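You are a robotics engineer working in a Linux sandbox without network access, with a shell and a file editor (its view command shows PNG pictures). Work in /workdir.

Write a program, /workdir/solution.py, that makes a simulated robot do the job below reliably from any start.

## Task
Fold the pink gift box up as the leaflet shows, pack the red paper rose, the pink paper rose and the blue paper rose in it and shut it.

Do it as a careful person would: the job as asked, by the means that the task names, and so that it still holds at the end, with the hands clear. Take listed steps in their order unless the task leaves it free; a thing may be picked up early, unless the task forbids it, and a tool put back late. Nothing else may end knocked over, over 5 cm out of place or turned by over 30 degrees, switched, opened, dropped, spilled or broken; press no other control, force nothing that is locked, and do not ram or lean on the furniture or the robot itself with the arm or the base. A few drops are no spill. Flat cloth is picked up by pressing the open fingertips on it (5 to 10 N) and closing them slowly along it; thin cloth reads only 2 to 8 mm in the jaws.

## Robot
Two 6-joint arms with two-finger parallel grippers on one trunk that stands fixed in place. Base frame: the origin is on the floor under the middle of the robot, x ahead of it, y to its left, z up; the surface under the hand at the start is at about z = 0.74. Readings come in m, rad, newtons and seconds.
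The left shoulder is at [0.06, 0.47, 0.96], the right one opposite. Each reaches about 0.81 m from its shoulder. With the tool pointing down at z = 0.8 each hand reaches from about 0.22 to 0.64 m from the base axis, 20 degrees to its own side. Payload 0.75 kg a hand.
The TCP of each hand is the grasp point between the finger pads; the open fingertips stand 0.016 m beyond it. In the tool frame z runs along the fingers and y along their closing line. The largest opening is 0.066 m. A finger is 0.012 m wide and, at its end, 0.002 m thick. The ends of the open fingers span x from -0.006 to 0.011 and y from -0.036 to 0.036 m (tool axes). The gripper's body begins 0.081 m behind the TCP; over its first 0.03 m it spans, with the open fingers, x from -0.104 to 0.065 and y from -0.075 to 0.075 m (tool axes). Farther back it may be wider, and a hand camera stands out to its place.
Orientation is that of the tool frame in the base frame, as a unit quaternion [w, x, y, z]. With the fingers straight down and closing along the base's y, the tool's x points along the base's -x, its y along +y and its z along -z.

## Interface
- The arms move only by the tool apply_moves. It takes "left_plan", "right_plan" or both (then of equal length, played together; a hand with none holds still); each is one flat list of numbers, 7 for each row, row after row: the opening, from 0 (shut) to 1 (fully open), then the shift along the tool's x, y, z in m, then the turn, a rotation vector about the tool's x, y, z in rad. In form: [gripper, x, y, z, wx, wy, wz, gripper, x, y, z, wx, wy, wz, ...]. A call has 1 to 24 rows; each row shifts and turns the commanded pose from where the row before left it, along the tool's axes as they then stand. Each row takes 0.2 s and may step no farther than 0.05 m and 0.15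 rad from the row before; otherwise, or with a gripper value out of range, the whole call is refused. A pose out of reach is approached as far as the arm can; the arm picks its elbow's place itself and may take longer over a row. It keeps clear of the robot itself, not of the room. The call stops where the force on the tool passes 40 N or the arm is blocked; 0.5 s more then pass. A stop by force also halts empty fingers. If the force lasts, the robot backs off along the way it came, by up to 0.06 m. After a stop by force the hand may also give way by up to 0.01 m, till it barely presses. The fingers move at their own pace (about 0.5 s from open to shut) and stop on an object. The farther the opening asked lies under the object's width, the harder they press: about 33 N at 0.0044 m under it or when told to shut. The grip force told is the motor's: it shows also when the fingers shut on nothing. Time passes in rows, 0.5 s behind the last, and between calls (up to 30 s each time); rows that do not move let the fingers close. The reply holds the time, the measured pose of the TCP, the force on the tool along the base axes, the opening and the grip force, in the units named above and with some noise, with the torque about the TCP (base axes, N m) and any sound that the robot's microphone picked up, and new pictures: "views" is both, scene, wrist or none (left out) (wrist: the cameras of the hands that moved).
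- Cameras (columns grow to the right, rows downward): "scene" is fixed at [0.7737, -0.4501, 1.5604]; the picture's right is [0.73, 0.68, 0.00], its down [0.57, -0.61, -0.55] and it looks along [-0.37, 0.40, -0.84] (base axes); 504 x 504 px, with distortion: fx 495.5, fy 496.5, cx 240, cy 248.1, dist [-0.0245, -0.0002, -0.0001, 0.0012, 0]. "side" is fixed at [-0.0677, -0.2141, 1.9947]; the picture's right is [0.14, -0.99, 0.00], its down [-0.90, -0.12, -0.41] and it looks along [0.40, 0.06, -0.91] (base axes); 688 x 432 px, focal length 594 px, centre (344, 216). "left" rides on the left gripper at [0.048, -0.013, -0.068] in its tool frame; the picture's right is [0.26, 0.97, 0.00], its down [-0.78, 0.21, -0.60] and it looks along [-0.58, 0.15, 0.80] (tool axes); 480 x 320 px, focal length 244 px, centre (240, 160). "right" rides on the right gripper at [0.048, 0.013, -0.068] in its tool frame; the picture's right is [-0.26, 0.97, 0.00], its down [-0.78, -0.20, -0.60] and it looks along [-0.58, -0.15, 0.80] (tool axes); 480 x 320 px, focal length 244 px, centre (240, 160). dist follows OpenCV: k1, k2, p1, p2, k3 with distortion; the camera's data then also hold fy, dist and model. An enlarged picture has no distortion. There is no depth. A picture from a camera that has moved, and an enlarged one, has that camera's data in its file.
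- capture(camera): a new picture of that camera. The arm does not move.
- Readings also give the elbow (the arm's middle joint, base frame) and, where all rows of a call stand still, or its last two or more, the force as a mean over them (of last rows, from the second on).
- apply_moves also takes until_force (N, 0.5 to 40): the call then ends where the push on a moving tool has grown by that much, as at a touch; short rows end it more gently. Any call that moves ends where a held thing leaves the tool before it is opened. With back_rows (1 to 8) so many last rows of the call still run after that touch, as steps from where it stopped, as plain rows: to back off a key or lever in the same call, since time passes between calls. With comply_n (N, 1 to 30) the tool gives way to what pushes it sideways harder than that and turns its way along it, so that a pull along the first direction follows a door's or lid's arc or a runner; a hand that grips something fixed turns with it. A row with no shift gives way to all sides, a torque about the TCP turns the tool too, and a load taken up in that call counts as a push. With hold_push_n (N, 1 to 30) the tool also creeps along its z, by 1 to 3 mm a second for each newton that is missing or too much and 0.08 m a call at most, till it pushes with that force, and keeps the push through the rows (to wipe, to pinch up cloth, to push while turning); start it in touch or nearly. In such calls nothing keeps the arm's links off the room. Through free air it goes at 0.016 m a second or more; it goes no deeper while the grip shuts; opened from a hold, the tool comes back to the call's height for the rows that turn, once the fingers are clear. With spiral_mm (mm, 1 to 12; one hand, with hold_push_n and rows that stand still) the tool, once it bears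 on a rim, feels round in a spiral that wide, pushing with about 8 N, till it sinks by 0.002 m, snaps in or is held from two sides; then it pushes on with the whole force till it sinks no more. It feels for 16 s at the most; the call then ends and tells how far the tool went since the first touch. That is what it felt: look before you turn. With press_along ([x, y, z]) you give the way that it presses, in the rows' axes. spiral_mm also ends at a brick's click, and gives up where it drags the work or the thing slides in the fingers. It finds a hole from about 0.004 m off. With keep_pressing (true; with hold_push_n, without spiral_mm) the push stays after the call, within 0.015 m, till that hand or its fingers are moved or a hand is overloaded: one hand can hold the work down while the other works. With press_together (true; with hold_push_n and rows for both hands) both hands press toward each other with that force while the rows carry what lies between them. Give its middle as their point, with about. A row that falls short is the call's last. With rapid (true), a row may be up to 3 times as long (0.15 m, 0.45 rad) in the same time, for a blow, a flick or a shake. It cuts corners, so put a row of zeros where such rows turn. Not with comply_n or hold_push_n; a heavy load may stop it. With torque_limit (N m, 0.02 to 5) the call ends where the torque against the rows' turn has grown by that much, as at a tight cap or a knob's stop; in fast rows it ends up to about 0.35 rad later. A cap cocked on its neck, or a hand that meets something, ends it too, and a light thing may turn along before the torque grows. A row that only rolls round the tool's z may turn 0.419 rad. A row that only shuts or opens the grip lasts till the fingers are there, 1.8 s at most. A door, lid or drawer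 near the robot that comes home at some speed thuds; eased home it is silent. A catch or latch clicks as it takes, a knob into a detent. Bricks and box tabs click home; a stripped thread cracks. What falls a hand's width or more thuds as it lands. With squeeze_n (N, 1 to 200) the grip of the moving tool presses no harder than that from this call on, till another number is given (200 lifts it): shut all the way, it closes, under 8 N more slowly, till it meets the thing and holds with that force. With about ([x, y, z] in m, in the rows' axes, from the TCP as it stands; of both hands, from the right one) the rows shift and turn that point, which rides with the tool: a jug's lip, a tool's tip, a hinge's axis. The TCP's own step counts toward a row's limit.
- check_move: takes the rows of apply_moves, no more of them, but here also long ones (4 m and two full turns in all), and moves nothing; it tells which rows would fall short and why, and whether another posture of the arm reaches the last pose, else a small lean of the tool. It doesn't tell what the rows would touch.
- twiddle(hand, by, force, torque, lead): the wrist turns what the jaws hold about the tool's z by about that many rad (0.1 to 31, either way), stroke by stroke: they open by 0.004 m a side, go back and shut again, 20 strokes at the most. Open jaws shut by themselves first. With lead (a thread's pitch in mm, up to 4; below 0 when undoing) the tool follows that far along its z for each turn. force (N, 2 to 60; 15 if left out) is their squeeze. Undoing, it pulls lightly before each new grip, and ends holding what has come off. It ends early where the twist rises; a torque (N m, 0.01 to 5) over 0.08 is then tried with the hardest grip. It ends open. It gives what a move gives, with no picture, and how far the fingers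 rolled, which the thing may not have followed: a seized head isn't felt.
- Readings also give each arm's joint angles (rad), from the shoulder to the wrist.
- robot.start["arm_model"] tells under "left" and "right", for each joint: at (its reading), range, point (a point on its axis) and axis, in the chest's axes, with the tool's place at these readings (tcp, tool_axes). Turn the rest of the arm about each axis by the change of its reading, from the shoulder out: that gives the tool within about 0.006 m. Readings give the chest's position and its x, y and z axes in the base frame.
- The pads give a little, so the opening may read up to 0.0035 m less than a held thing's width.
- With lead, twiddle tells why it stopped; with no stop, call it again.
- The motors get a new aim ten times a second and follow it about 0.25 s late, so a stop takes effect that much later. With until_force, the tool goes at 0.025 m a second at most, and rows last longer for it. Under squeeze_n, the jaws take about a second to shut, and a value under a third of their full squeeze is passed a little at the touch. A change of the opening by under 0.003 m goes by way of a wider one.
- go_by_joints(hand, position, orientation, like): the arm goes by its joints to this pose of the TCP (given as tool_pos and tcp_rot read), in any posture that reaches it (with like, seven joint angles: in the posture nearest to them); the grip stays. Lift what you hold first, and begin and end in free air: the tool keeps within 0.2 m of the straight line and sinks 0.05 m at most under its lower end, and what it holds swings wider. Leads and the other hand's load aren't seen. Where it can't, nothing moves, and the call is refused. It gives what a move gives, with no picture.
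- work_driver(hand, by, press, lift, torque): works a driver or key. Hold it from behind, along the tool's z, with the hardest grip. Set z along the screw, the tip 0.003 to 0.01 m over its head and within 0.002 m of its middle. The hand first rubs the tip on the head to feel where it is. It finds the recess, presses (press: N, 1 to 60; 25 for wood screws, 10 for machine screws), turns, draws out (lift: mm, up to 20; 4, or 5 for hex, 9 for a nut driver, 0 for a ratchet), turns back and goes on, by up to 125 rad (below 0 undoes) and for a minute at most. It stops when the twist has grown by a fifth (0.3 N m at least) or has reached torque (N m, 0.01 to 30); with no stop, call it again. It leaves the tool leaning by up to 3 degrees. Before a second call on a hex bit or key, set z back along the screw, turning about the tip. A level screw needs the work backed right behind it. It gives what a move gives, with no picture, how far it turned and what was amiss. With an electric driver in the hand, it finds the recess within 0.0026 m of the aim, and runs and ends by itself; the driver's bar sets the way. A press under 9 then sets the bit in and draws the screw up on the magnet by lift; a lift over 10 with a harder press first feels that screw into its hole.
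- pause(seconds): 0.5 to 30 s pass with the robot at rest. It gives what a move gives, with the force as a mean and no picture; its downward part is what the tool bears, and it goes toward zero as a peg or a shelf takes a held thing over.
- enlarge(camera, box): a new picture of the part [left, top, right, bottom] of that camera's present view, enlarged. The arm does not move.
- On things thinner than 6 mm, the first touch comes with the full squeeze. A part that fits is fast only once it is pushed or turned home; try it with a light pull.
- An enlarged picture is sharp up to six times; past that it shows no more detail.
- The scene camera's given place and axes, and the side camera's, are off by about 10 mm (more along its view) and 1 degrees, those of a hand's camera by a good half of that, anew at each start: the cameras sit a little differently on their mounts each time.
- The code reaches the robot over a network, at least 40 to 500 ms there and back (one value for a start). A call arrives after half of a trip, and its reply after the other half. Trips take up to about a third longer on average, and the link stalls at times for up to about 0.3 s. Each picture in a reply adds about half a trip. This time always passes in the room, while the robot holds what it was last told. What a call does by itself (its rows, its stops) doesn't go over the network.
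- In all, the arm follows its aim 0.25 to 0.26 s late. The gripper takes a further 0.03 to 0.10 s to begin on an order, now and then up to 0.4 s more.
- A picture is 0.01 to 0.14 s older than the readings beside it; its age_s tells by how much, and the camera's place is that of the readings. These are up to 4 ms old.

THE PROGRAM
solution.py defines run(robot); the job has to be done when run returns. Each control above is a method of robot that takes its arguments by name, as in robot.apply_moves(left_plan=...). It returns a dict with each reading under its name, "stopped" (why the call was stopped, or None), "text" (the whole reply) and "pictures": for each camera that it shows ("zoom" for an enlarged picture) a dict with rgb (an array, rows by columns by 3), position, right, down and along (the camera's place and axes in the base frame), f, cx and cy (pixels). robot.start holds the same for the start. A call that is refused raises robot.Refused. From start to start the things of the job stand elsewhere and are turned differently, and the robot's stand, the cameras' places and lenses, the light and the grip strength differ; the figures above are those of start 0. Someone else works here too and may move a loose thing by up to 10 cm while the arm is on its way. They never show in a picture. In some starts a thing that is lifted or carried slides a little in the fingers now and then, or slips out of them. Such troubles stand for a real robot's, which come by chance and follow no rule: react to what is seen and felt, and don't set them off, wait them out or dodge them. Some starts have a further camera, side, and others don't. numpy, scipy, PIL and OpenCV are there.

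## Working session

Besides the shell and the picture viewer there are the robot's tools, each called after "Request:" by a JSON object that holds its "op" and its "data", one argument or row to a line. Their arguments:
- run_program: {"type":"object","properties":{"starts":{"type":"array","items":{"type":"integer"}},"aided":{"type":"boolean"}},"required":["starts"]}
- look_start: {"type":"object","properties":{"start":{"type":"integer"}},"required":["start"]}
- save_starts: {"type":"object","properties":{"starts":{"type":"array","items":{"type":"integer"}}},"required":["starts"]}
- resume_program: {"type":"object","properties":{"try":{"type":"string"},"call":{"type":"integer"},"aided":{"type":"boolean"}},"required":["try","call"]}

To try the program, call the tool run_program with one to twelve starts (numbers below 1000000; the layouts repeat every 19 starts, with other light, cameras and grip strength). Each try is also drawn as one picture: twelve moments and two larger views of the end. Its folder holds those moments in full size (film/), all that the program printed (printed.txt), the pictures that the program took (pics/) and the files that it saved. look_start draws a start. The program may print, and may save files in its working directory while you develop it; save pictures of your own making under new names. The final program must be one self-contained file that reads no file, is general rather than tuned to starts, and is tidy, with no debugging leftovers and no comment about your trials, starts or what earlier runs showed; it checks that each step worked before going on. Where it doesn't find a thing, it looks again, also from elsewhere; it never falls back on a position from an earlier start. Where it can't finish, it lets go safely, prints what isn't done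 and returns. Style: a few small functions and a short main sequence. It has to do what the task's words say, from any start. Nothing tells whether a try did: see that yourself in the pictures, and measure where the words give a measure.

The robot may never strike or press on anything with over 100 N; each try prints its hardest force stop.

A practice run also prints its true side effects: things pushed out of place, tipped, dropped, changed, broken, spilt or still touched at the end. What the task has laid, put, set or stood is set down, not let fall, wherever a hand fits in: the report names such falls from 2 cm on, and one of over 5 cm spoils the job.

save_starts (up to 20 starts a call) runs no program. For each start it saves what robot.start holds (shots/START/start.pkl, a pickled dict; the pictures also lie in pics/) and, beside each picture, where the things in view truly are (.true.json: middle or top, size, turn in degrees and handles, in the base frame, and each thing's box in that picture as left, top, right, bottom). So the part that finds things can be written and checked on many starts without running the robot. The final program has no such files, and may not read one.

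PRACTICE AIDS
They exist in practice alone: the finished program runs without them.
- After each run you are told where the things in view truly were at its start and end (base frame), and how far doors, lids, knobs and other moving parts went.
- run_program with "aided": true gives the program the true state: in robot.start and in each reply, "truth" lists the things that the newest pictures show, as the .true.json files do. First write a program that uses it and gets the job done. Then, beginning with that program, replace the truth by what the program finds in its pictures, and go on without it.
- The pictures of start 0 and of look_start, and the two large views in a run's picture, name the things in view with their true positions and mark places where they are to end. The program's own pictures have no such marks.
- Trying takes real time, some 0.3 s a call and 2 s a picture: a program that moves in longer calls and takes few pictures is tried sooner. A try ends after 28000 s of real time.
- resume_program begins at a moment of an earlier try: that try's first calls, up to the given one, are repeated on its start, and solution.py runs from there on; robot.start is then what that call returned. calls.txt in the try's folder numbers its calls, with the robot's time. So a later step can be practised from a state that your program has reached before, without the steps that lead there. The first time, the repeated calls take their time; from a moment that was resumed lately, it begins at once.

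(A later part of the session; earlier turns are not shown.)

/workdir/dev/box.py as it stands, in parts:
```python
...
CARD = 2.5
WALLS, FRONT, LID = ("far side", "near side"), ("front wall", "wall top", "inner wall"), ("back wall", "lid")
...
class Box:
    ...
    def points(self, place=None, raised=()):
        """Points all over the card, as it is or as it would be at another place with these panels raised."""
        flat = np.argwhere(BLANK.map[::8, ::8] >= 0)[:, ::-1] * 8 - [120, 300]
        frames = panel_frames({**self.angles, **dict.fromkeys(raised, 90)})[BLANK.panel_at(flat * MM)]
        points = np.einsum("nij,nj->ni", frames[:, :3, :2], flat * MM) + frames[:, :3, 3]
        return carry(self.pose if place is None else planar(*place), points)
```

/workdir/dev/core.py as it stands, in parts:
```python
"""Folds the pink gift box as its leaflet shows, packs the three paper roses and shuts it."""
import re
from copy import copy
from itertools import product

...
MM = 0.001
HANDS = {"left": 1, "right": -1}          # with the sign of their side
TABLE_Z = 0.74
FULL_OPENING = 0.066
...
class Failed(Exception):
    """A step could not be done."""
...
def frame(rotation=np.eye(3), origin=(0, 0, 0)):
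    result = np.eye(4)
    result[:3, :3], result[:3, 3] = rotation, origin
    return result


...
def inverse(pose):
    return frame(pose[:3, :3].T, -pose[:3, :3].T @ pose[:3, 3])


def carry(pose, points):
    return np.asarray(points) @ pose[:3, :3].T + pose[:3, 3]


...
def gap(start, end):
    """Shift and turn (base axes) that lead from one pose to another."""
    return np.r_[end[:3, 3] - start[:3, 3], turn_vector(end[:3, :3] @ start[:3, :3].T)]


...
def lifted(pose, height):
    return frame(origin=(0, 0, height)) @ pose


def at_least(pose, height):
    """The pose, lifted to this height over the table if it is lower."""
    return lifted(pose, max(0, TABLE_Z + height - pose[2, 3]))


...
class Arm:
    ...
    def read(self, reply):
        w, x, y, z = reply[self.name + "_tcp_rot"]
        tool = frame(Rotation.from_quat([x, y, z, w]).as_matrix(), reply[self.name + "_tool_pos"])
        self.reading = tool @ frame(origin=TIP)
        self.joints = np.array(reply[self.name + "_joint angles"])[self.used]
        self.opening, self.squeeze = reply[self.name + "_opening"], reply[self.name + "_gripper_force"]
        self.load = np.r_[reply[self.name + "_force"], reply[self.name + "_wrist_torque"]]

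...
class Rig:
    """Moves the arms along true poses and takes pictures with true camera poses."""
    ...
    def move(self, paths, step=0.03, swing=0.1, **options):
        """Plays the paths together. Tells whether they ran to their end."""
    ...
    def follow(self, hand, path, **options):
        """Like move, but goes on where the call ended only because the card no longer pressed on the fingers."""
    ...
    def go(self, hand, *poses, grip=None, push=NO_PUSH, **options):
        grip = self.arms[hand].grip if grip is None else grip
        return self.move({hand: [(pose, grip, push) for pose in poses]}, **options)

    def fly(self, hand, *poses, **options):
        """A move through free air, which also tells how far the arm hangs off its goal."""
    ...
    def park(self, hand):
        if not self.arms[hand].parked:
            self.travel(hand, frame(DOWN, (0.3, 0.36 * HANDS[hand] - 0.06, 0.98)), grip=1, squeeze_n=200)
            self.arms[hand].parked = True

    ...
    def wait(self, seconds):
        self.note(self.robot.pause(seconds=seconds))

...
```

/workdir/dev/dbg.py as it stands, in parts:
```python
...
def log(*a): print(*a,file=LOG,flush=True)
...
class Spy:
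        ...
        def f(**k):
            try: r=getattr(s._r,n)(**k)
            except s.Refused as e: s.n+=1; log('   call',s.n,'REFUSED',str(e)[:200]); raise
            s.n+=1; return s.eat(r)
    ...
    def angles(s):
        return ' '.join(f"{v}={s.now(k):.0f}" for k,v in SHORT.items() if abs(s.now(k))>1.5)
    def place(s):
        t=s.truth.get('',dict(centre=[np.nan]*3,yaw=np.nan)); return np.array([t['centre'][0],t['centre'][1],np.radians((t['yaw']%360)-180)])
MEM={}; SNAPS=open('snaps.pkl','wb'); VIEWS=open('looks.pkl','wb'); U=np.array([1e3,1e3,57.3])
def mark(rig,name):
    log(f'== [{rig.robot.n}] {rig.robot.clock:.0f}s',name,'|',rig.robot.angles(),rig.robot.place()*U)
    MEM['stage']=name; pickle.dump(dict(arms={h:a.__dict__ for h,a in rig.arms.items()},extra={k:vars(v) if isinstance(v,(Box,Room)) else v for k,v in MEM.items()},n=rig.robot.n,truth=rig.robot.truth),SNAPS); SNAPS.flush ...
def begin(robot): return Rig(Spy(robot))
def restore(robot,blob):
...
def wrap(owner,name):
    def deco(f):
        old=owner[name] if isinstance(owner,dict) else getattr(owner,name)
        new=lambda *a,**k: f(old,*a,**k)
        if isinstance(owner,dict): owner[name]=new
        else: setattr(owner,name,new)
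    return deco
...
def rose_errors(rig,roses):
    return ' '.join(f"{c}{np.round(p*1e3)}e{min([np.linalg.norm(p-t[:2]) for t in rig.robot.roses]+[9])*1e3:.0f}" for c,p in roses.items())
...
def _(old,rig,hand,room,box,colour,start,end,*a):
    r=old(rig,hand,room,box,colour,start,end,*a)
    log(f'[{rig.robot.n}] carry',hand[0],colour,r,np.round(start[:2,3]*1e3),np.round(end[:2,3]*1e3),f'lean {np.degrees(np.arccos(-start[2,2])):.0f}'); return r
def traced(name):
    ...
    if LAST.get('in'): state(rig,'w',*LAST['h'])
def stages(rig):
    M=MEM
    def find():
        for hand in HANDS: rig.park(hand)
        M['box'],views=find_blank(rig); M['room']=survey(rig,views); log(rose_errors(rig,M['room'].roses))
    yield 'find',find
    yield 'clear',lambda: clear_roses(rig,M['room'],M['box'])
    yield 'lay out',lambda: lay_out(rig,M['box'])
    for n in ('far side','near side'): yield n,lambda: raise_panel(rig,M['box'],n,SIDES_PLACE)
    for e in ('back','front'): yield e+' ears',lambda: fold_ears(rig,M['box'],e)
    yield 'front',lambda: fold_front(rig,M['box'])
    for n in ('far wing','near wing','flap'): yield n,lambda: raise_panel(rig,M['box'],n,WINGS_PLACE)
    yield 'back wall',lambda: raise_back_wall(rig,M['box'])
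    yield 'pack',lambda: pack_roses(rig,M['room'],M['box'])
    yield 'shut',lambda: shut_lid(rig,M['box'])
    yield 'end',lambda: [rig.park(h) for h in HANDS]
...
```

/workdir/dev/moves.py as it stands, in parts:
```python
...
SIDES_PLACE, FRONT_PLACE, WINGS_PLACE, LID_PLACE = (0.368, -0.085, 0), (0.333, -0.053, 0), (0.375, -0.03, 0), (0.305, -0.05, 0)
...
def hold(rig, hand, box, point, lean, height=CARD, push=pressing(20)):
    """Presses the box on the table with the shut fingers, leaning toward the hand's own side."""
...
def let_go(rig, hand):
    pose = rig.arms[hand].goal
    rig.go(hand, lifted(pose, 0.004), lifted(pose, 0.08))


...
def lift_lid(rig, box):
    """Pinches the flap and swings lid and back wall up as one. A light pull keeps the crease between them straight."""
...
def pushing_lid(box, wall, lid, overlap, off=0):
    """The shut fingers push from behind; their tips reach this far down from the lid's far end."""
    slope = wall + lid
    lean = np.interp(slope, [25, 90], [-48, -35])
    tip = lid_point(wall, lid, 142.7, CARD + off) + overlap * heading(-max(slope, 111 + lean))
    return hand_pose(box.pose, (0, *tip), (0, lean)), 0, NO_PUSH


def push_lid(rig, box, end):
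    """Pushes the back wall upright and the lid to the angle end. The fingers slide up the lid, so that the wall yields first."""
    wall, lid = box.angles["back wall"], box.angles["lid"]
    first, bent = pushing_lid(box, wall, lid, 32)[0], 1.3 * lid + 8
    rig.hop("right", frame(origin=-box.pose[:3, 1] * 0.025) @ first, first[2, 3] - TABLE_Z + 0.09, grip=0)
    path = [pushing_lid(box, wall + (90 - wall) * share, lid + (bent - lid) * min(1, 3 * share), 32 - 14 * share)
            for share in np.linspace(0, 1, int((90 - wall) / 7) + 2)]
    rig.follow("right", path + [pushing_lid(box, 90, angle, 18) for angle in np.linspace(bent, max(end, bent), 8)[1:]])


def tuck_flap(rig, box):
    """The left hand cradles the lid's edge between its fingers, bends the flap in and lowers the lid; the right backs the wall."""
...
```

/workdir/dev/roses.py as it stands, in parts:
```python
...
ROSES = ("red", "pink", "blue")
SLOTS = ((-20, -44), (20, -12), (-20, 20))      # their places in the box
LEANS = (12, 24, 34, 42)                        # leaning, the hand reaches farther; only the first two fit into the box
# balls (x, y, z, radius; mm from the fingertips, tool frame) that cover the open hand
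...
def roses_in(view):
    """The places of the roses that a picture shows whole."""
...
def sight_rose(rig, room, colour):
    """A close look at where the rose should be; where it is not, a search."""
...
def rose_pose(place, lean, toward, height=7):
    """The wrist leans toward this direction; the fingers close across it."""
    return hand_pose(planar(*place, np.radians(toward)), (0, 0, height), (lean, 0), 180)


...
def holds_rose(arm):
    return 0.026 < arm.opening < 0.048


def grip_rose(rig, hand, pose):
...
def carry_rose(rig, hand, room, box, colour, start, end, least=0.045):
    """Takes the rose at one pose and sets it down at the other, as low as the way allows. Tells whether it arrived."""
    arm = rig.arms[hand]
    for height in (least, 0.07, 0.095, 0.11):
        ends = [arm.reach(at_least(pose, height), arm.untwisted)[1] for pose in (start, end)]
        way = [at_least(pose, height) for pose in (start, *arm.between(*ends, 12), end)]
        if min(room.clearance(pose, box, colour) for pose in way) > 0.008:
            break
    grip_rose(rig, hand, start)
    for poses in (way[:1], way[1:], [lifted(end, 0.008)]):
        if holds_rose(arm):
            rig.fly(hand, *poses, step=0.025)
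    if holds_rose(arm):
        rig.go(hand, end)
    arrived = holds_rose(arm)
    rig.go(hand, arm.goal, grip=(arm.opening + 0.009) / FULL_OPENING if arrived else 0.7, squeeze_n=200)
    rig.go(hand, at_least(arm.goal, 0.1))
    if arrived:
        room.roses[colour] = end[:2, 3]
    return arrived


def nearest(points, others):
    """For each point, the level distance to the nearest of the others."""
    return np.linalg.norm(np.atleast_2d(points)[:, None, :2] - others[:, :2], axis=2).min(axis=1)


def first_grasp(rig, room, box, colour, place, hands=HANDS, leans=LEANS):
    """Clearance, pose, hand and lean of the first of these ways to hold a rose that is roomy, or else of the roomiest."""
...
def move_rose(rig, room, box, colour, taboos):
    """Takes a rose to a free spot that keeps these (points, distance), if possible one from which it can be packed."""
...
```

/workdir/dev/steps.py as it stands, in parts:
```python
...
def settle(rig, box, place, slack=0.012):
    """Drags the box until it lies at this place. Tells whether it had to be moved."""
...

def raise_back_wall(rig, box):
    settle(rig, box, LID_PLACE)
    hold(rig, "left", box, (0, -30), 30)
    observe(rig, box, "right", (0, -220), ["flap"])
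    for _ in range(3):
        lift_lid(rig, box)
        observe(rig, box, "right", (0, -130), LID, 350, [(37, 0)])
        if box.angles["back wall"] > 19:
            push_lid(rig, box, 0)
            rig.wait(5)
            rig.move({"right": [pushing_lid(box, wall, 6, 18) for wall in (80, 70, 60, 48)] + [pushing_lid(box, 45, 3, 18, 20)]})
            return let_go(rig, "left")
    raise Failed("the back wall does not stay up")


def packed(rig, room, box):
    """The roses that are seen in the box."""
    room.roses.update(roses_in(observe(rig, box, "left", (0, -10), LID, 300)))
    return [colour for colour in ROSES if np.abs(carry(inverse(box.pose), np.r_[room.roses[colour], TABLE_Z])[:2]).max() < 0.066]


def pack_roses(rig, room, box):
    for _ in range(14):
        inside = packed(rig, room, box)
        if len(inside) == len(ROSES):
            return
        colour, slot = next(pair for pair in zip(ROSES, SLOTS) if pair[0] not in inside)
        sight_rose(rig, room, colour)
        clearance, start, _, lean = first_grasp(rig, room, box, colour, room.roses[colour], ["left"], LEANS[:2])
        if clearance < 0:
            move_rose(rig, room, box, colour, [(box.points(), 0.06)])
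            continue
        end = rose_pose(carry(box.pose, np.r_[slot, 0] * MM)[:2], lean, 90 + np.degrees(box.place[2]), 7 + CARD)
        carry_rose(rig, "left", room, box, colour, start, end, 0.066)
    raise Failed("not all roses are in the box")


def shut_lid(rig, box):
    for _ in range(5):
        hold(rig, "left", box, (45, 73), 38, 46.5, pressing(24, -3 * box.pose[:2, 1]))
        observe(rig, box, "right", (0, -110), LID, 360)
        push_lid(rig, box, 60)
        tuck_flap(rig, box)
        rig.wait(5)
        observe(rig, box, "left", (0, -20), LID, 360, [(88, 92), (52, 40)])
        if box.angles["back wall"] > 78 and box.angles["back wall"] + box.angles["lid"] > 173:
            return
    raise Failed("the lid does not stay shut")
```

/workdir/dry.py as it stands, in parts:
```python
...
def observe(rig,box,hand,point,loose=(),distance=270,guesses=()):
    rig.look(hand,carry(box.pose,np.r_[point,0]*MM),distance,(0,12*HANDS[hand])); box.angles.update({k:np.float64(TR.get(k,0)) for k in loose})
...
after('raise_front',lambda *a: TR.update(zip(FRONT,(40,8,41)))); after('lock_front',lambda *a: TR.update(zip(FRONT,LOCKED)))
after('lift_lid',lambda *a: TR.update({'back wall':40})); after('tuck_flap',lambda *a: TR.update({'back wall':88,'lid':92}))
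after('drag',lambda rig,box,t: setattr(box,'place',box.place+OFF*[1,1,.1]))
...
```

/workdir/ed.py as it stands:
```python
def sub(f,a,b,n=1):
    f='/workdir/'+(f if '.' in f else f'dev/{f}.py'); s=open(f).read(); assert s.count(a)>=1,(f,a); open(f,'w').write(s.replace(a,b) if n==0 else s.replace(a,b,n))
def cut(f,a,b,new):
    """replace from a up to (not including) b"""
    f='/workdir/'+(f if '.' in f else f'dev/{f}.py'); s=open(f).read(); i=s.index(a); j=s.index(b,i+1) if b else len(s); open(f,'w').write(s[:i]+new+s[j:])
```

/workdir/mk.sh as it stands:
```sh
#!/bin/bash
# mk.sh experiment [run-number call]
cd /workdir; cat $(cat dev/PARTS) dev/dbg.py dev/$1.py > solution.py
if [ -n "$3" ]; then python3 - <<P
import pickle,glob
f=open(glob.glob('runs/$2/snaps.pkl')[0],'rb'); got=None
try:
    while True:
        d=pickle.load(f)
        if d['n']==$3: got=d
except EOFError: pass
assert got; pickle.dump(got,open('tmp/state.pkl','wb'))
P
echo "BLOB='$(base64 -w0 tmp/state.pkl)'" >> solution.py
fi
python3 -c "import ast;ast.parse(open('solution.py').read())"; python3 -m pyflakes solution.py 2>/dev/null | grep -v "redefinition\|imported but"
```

View /workdir/runs/074_start8/film.png

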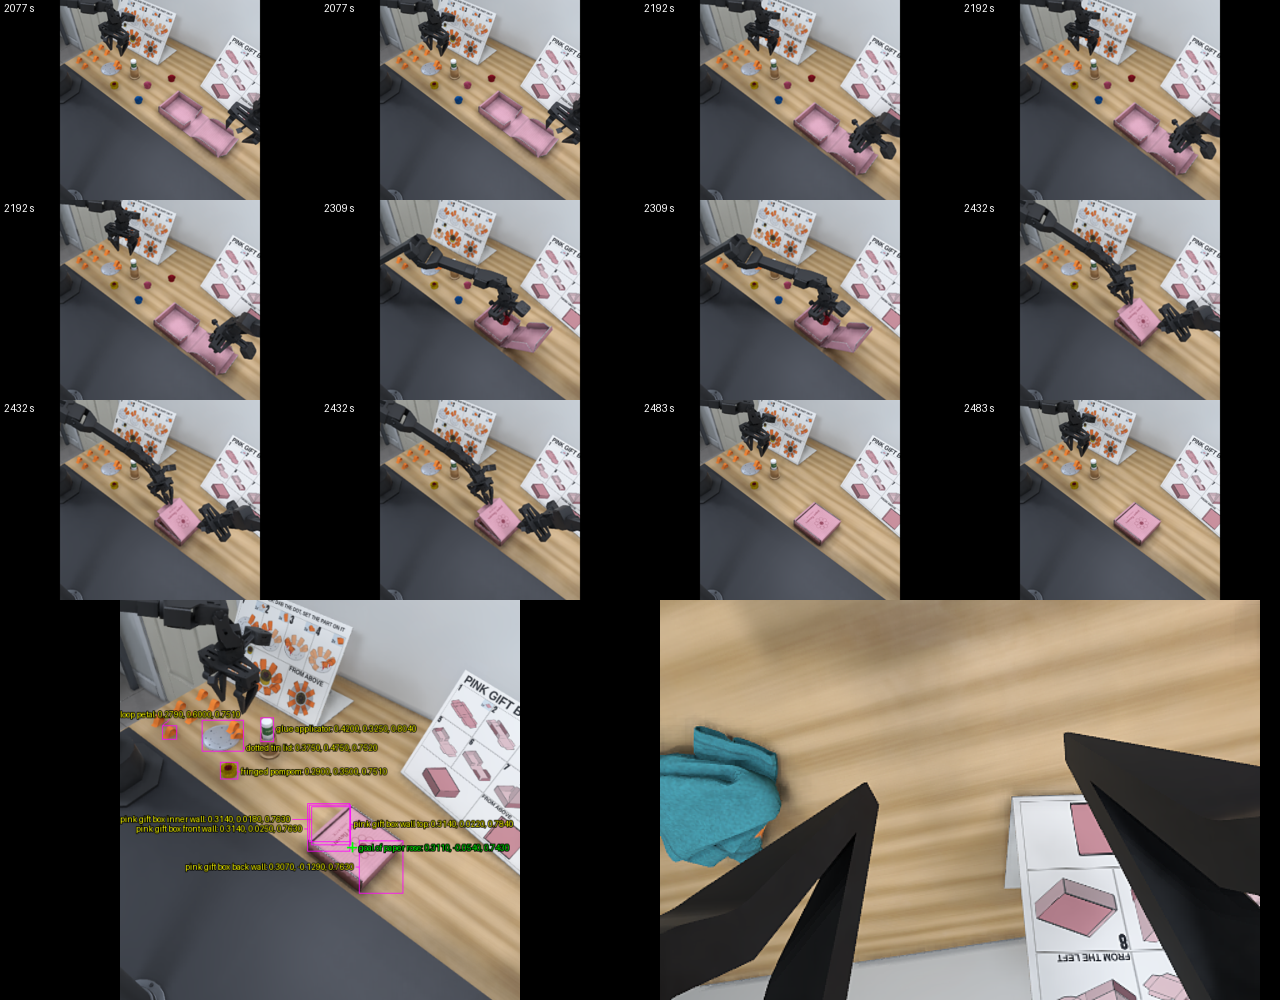

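```bash
cd /workdir && python3 - <<'E'
from ed import *
sub('core','import re\n','import re\nfrom contextlib import suppress\n')
cut('roses','    grip_rose(rig, hand, start)\n','def nearest','''    grip_rose(rig, hand, start)
    try:
        for poses in (way[:1], way[1:], [lifted(end, 0.008)]):
            if holds_rose(arm):
                rig.fly(hand, *poses, step=0.025)
    except (Failed, rig.robot.Refused):
        end = start         # it is put back
        rig.go(hand, at_least(arm.goal, height), way[0], step=0.025)
    if holds_rose(arm):
        rig.go(hand, end)
    arrived = holds_rose(arm)
    rig.go(hand, arm.goal, grip=(arm.opening + 0.009) / FULL_OPENING if arrived else 0.7, squeeze_n=200)
    rig.go(hand, at_least(arm.goal, 0.1))
    if arrived:
        room.roses[colour] = end[:2, 3]


''')
sub('roses',' as low as the way allows. Tells whether it arrived."""',' as low as the way allows."""')
sub('roses','''SLOTS = ((-20, -44), (20, -12), (-20, 20))      # their places in the box
''','''SLOTS = [(-20, -44), (20, -12), (-20, 20), *product((-28, 28, 0), (-46, -23, 0, 24))]       # places in the box, the best first
''')
sub('moves','''    rig.follow("right", path + [pushing_lid(box, 90, angle, 18) for angle in np.linspace(bent, max(end, bent), 8)[1:]])
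''','''    rig.follow("right", path + [pushing_lid(box, 90, angle, 18) for angle in np.linspace(bent, max(end, bent), 8)[1:]])
    if np.linalg.norm(gap(rig.arms["right"].pose, pushing_lid(box, 90, max(end, bent), 18)[0])[:3]) > 0.022:
        raise Failed("the lid is stuck")
''')
cut('steps','def raise_back_wall','def shut_lid','''def raise_back_wall(rig, box):
    """Lifts the back wall by the lid and pushes it upright, so that it stays half up."""
    if box.angles["back wall"] < 15:
        settle(rig, box, LID_PLACE)
    hold(rig, "left", box, (0, -30), 30)
    observe(rig, box, "right", (0, -220), ["flap"])
    for _ in range(5):
        if box.angles["back wall"] > 33:
            return let_go(rig, "left")
        if box.angles["back wall"] < 19:
            lift_lid(rig, box)
        else:
            push_lid(rig, box, 0)
            rig.wait(5)
            rig.move({"right": [pushing_lid(box, wall, 6, 18) for wall in (80, 70, 60, 48)] + [pushing_lid(box, 45, 3, 18, 20)]})
            rig.go("right", rig.arms["right"].goal @ frame(origin=(0, 0, -0.07)))
        observe(rig, box, "right", (0, -130), LID, 350, [(28, 0), (43, 0)])
    raise Failed("the back wall does not stay up")


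def packed(rig, room, box):
    """Looks into the box and gives the places there (mm) of the roses that are in it."""
    room.roses.update(roses_in(observe(rig, box, "left", (0, -10), distance=300)))
    places = {colour: carry(inverse(box.pose), np.r_[place, TABLE_Z])[:2] / MM for colour, place in room.roses.items()}
    return {colour: place for colour, place in places.items() if np.abs(place).max() < 66}


def free_slot(taken):
    """The first place in the box with room for a rose and the fingers beside it, or else the roomiest."""
    def margin(slot):
        return min([0] + [np.linalg.norm(np.add(slot, (x, 0)) - place) - least for place in taken for x, least in ((0, 44), (27, 25), (-27, 25))])
    return max(SLOTS, key=margin)


def pack_roses(rig, room, box):
    for _ in range(12):
        inside = packed(rig, room, box)
        if len(inside) == len(ROSES):
            return
        colour = next(colour for colour in ROSES if colour not in inside)
        sight_rose(rig, room, colour)
        clearance, start, _, lean = first_grasp(rig, room, box, colour, room.roses[colour], ["left"], LEANS[:2])
        if clearance < 0:
            move_rose(rig, room, box, colour, [(box.points(), 0.06)])
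            continue
        slot = carry(box.pose, np.r_[free_slot(inside.values()), 0] * MM)[:2]
        carry_rose(rig, "left", room, box, colour, start, rose_pose(slot, lean, 90 + np.degrees(box.place[2]), 7 + CARD), 0.066)
    raise Failed("not all roses are in the box")


''')
open('/workdir/dev/main.py','w').write('''

# ---------------------------------------------------------------- the job

def release(rig):
    """Both hands let go, draw back and clear the work."""
    for hand, arm in rig.arms.items():
        with suppress(Failed, rig.robot.Refused):
            if not arm.parked:
                rig.go(hand, arm.pose, grip=min(1, arm.grip + 0.3))
                rig.go(hand, at_least(arm.pose @ frame(origin=(0, 0, -0.06)), 0.08))
    for hand in HANDS:
        with suppress(Failed, rig.robot.Refused):
            rig.park(hand)


def attempt(rig, step, *arguments, box=None):
    """Does a step. After a mishap the hands let go, the box is looked at anew and the step is taken up again."""
    for count in range(3):
        try:
            if count and box:
                observe(rig, box, "right", (0, -40), distance=360)
            return step(rig, *arguments)
        except (Failed, rig.robot.Refused) as mishap:
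            reason = mishap
            release(rig)
    raise Failed(reason)


def plan(room, box):
    """The steps in the leaflet's order: what each is for, its function and its arguments."""
    return [
        ("clear the roses off the work place", clear_roses, room, box),
        ("lay the blank out", lay_out, box),
        *((f"raise the {name}", raise_panel, box, name, SIDES_PLACE) for name in WALLS),
        *((f"fold the {end} ears", fold_ears, box, end) for end in ("back", "front")),
        ("fold and lock the front", fold_front, box),
        *((f"raise the {name}", raise_panel, box, name, WINGS_PLACE) for name in ("far wing", "near wing", "flap")),
        ("raise the back wall", raise_back_wall, box),
        ("pack the roses", pack_roses, room, box),
        ("shut the lid", shut_lid, box),
    ]


def run(robot):
    rig = Rig(robot)
    steps = [("everything",)]
    try:
        box, views = attempt(rig, find_blank)
        steps = plan(attempt(rig, survey, views), box)
        while steps:
            attempt(rig, *steps[0][1:], box=box)
            steps.pop(0)
        print("The box is folded, packed and shut.")
    except Failed as reason:
        print(f"Stopped because {reason}. Not done: {', '.join(step[0] for step in steps)}.")
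    release(rig)
''')
cut('dbg','def stages(rig):',None,'''@wrap(G,'release')
def _(old,rig):
    import sys,traceback
    e=sys.exc_info()[1]
    if e: log(f'[{rig.robot.n}] EXC',repr(e),[(f.name,f.lineno) for f in traceback.extract_tb(e.__traceback__) if f.name not in '_ <lambda> play'.split()])
    LAST['in']=''; old(rig)
def play(robot,last=None,first=None):
    import traceback
    rig=restore(robot,BLOB)[0] if 'BLOB' in G else begin(robot); first=first or MEM.get('stage','clear'); on=False; M=MEM
    try:
        if 'box' not in M:
            M['box'],views=attempt(rig,find_blank); M['room']=attempt(rig,survey,views); log(rose_errors(rig,M['room'].roses))
        for name,*step in plan(M['room'],M['box']):
            on|=first in name
            if on: mark(rig,name); attempt(rig,*step,box=M['box'])
            if last and last in name: break
        release(rig); mark(rig,'DONE')
    except Exception as e:
        release(rig); mark(rig,'FAILED')
def run(robot): play(robot)''' + '\n')
sub('dbg',"""    r=old(rig,hand,room,box,colour,start,end,*a)
""","""    old(rig,hand,room,box,colour,start,end,*a); r=np.allclose(room.roses[colour],end[:2,3])
""")
E
echo "$(cat dev/PARTS) dev/main.py" > dev/PARTS; cat dev/PARTS; sed -i "s/after('lift_lid',lambda \*a: TR.update({'back wall':40}));/after('lift_lid',lambda *a: TR.update({'back wall':26})); after('push_lid',lambda *a: TR.update({'back wall':43}));/" dry.py; python3 dry.py | head -3; ./mk.sh full; python3 - <<'E'
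exec(open('/workdir/dev/tt.py').read())
t=[]
for e in ((3,-2),(-3,4),(0,0)):
    s=free_slot(t); print(s); t.append(np.add(s,e))
t=[np.array([0,0.])]
for e in range(2):
    s=free_slot(t); print(s); t.append(np.array(s))
E
```

```text
dev/core.py dev/vision.py dev/box.py dev/cal.py dev/roses.py dev/moves.py dev/steps.py dev/main.py
far side 98; near side 96; back ears 115; front ears 82; inner wall 200; (-20, -44)
(20, -12)
(-20, 20)
(-20, -44)
(28, -46)Traceback (most recent call last):
  File "/workdir/dry.py", line 66, in <module>
    for n in ('far wing','near wing','flap'): do(n,raise_panel,n,WINGS_PLACE)
                                              ~~^^^^^^^^^^^^^^^^^^^^^^^^^^^^^
  File "/workdir/dry.py", line 59, in do
    try: f(rig,box,*a)
         ~^^^^^^^^^^^^
  File "<string>", line 46, in raise_panel
  File "/workdir/dry.py", line 48, in new
    def new(*a,**k): base=STEP[0]; STEP[0]=base+' '+name; old(*a,**k); f(*a); STEP[0]=base
                                                                       ~^^^^
  File "/workdir/dry.py", line 51, in <lambda>
    after('fold_pass',lambda rig,h,hi,sp,d,st,top,r: TR.update({NAME[0]:{0:20,20:55,55:92}[int(st)] if NAME[0]!='flap' or st==0 else 60}))
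                                                                        ~~~~~~~~~~~~~~~~~~^^^^^^^^^
KeyError: 92
```

```bash
cd /workdir && sed -i 's/{0:20,20:55,55:92}/{0:20,20:55,55:92,92:100}/' dry.py && python3 - <<'E'
from ed import *
sub('steps','box.angles["back wall"] > 33','box.angles["back wall"] > 36')
E
python3 dry.py | head -2; ./mk.sh full; cat > sum.sh <<'E'
#!/bin/bash
# sum.sh RUN : one short report per start
for d in /workdir/runs/$1_start*; do echo "--- $(basename $d): $(grep -c STOPPED $d/log.txt) stops; $(grep '^==' $d/log.txt | awk '{gsub(/[][]/,"",$2); printf "%s ", $2}')"; grep "EXC\|FAILED\|DONE\|False\|REFUSED\|thud" $d/log.txt | cut -c1-${2:-230} | head -${3:-7}; done
E
```

```text
far side 98; near side 96; back ears 115; front ears 82; inner wall 200; far wing 170; near wing 126; flap 54; back wall 99; shut 87; 
q5 18 inner_wall raise_front left [310. 104.  10.] z[ 0.1 -0.3 -0.9] x[-1.  -0.  -0.1] g0.4
```

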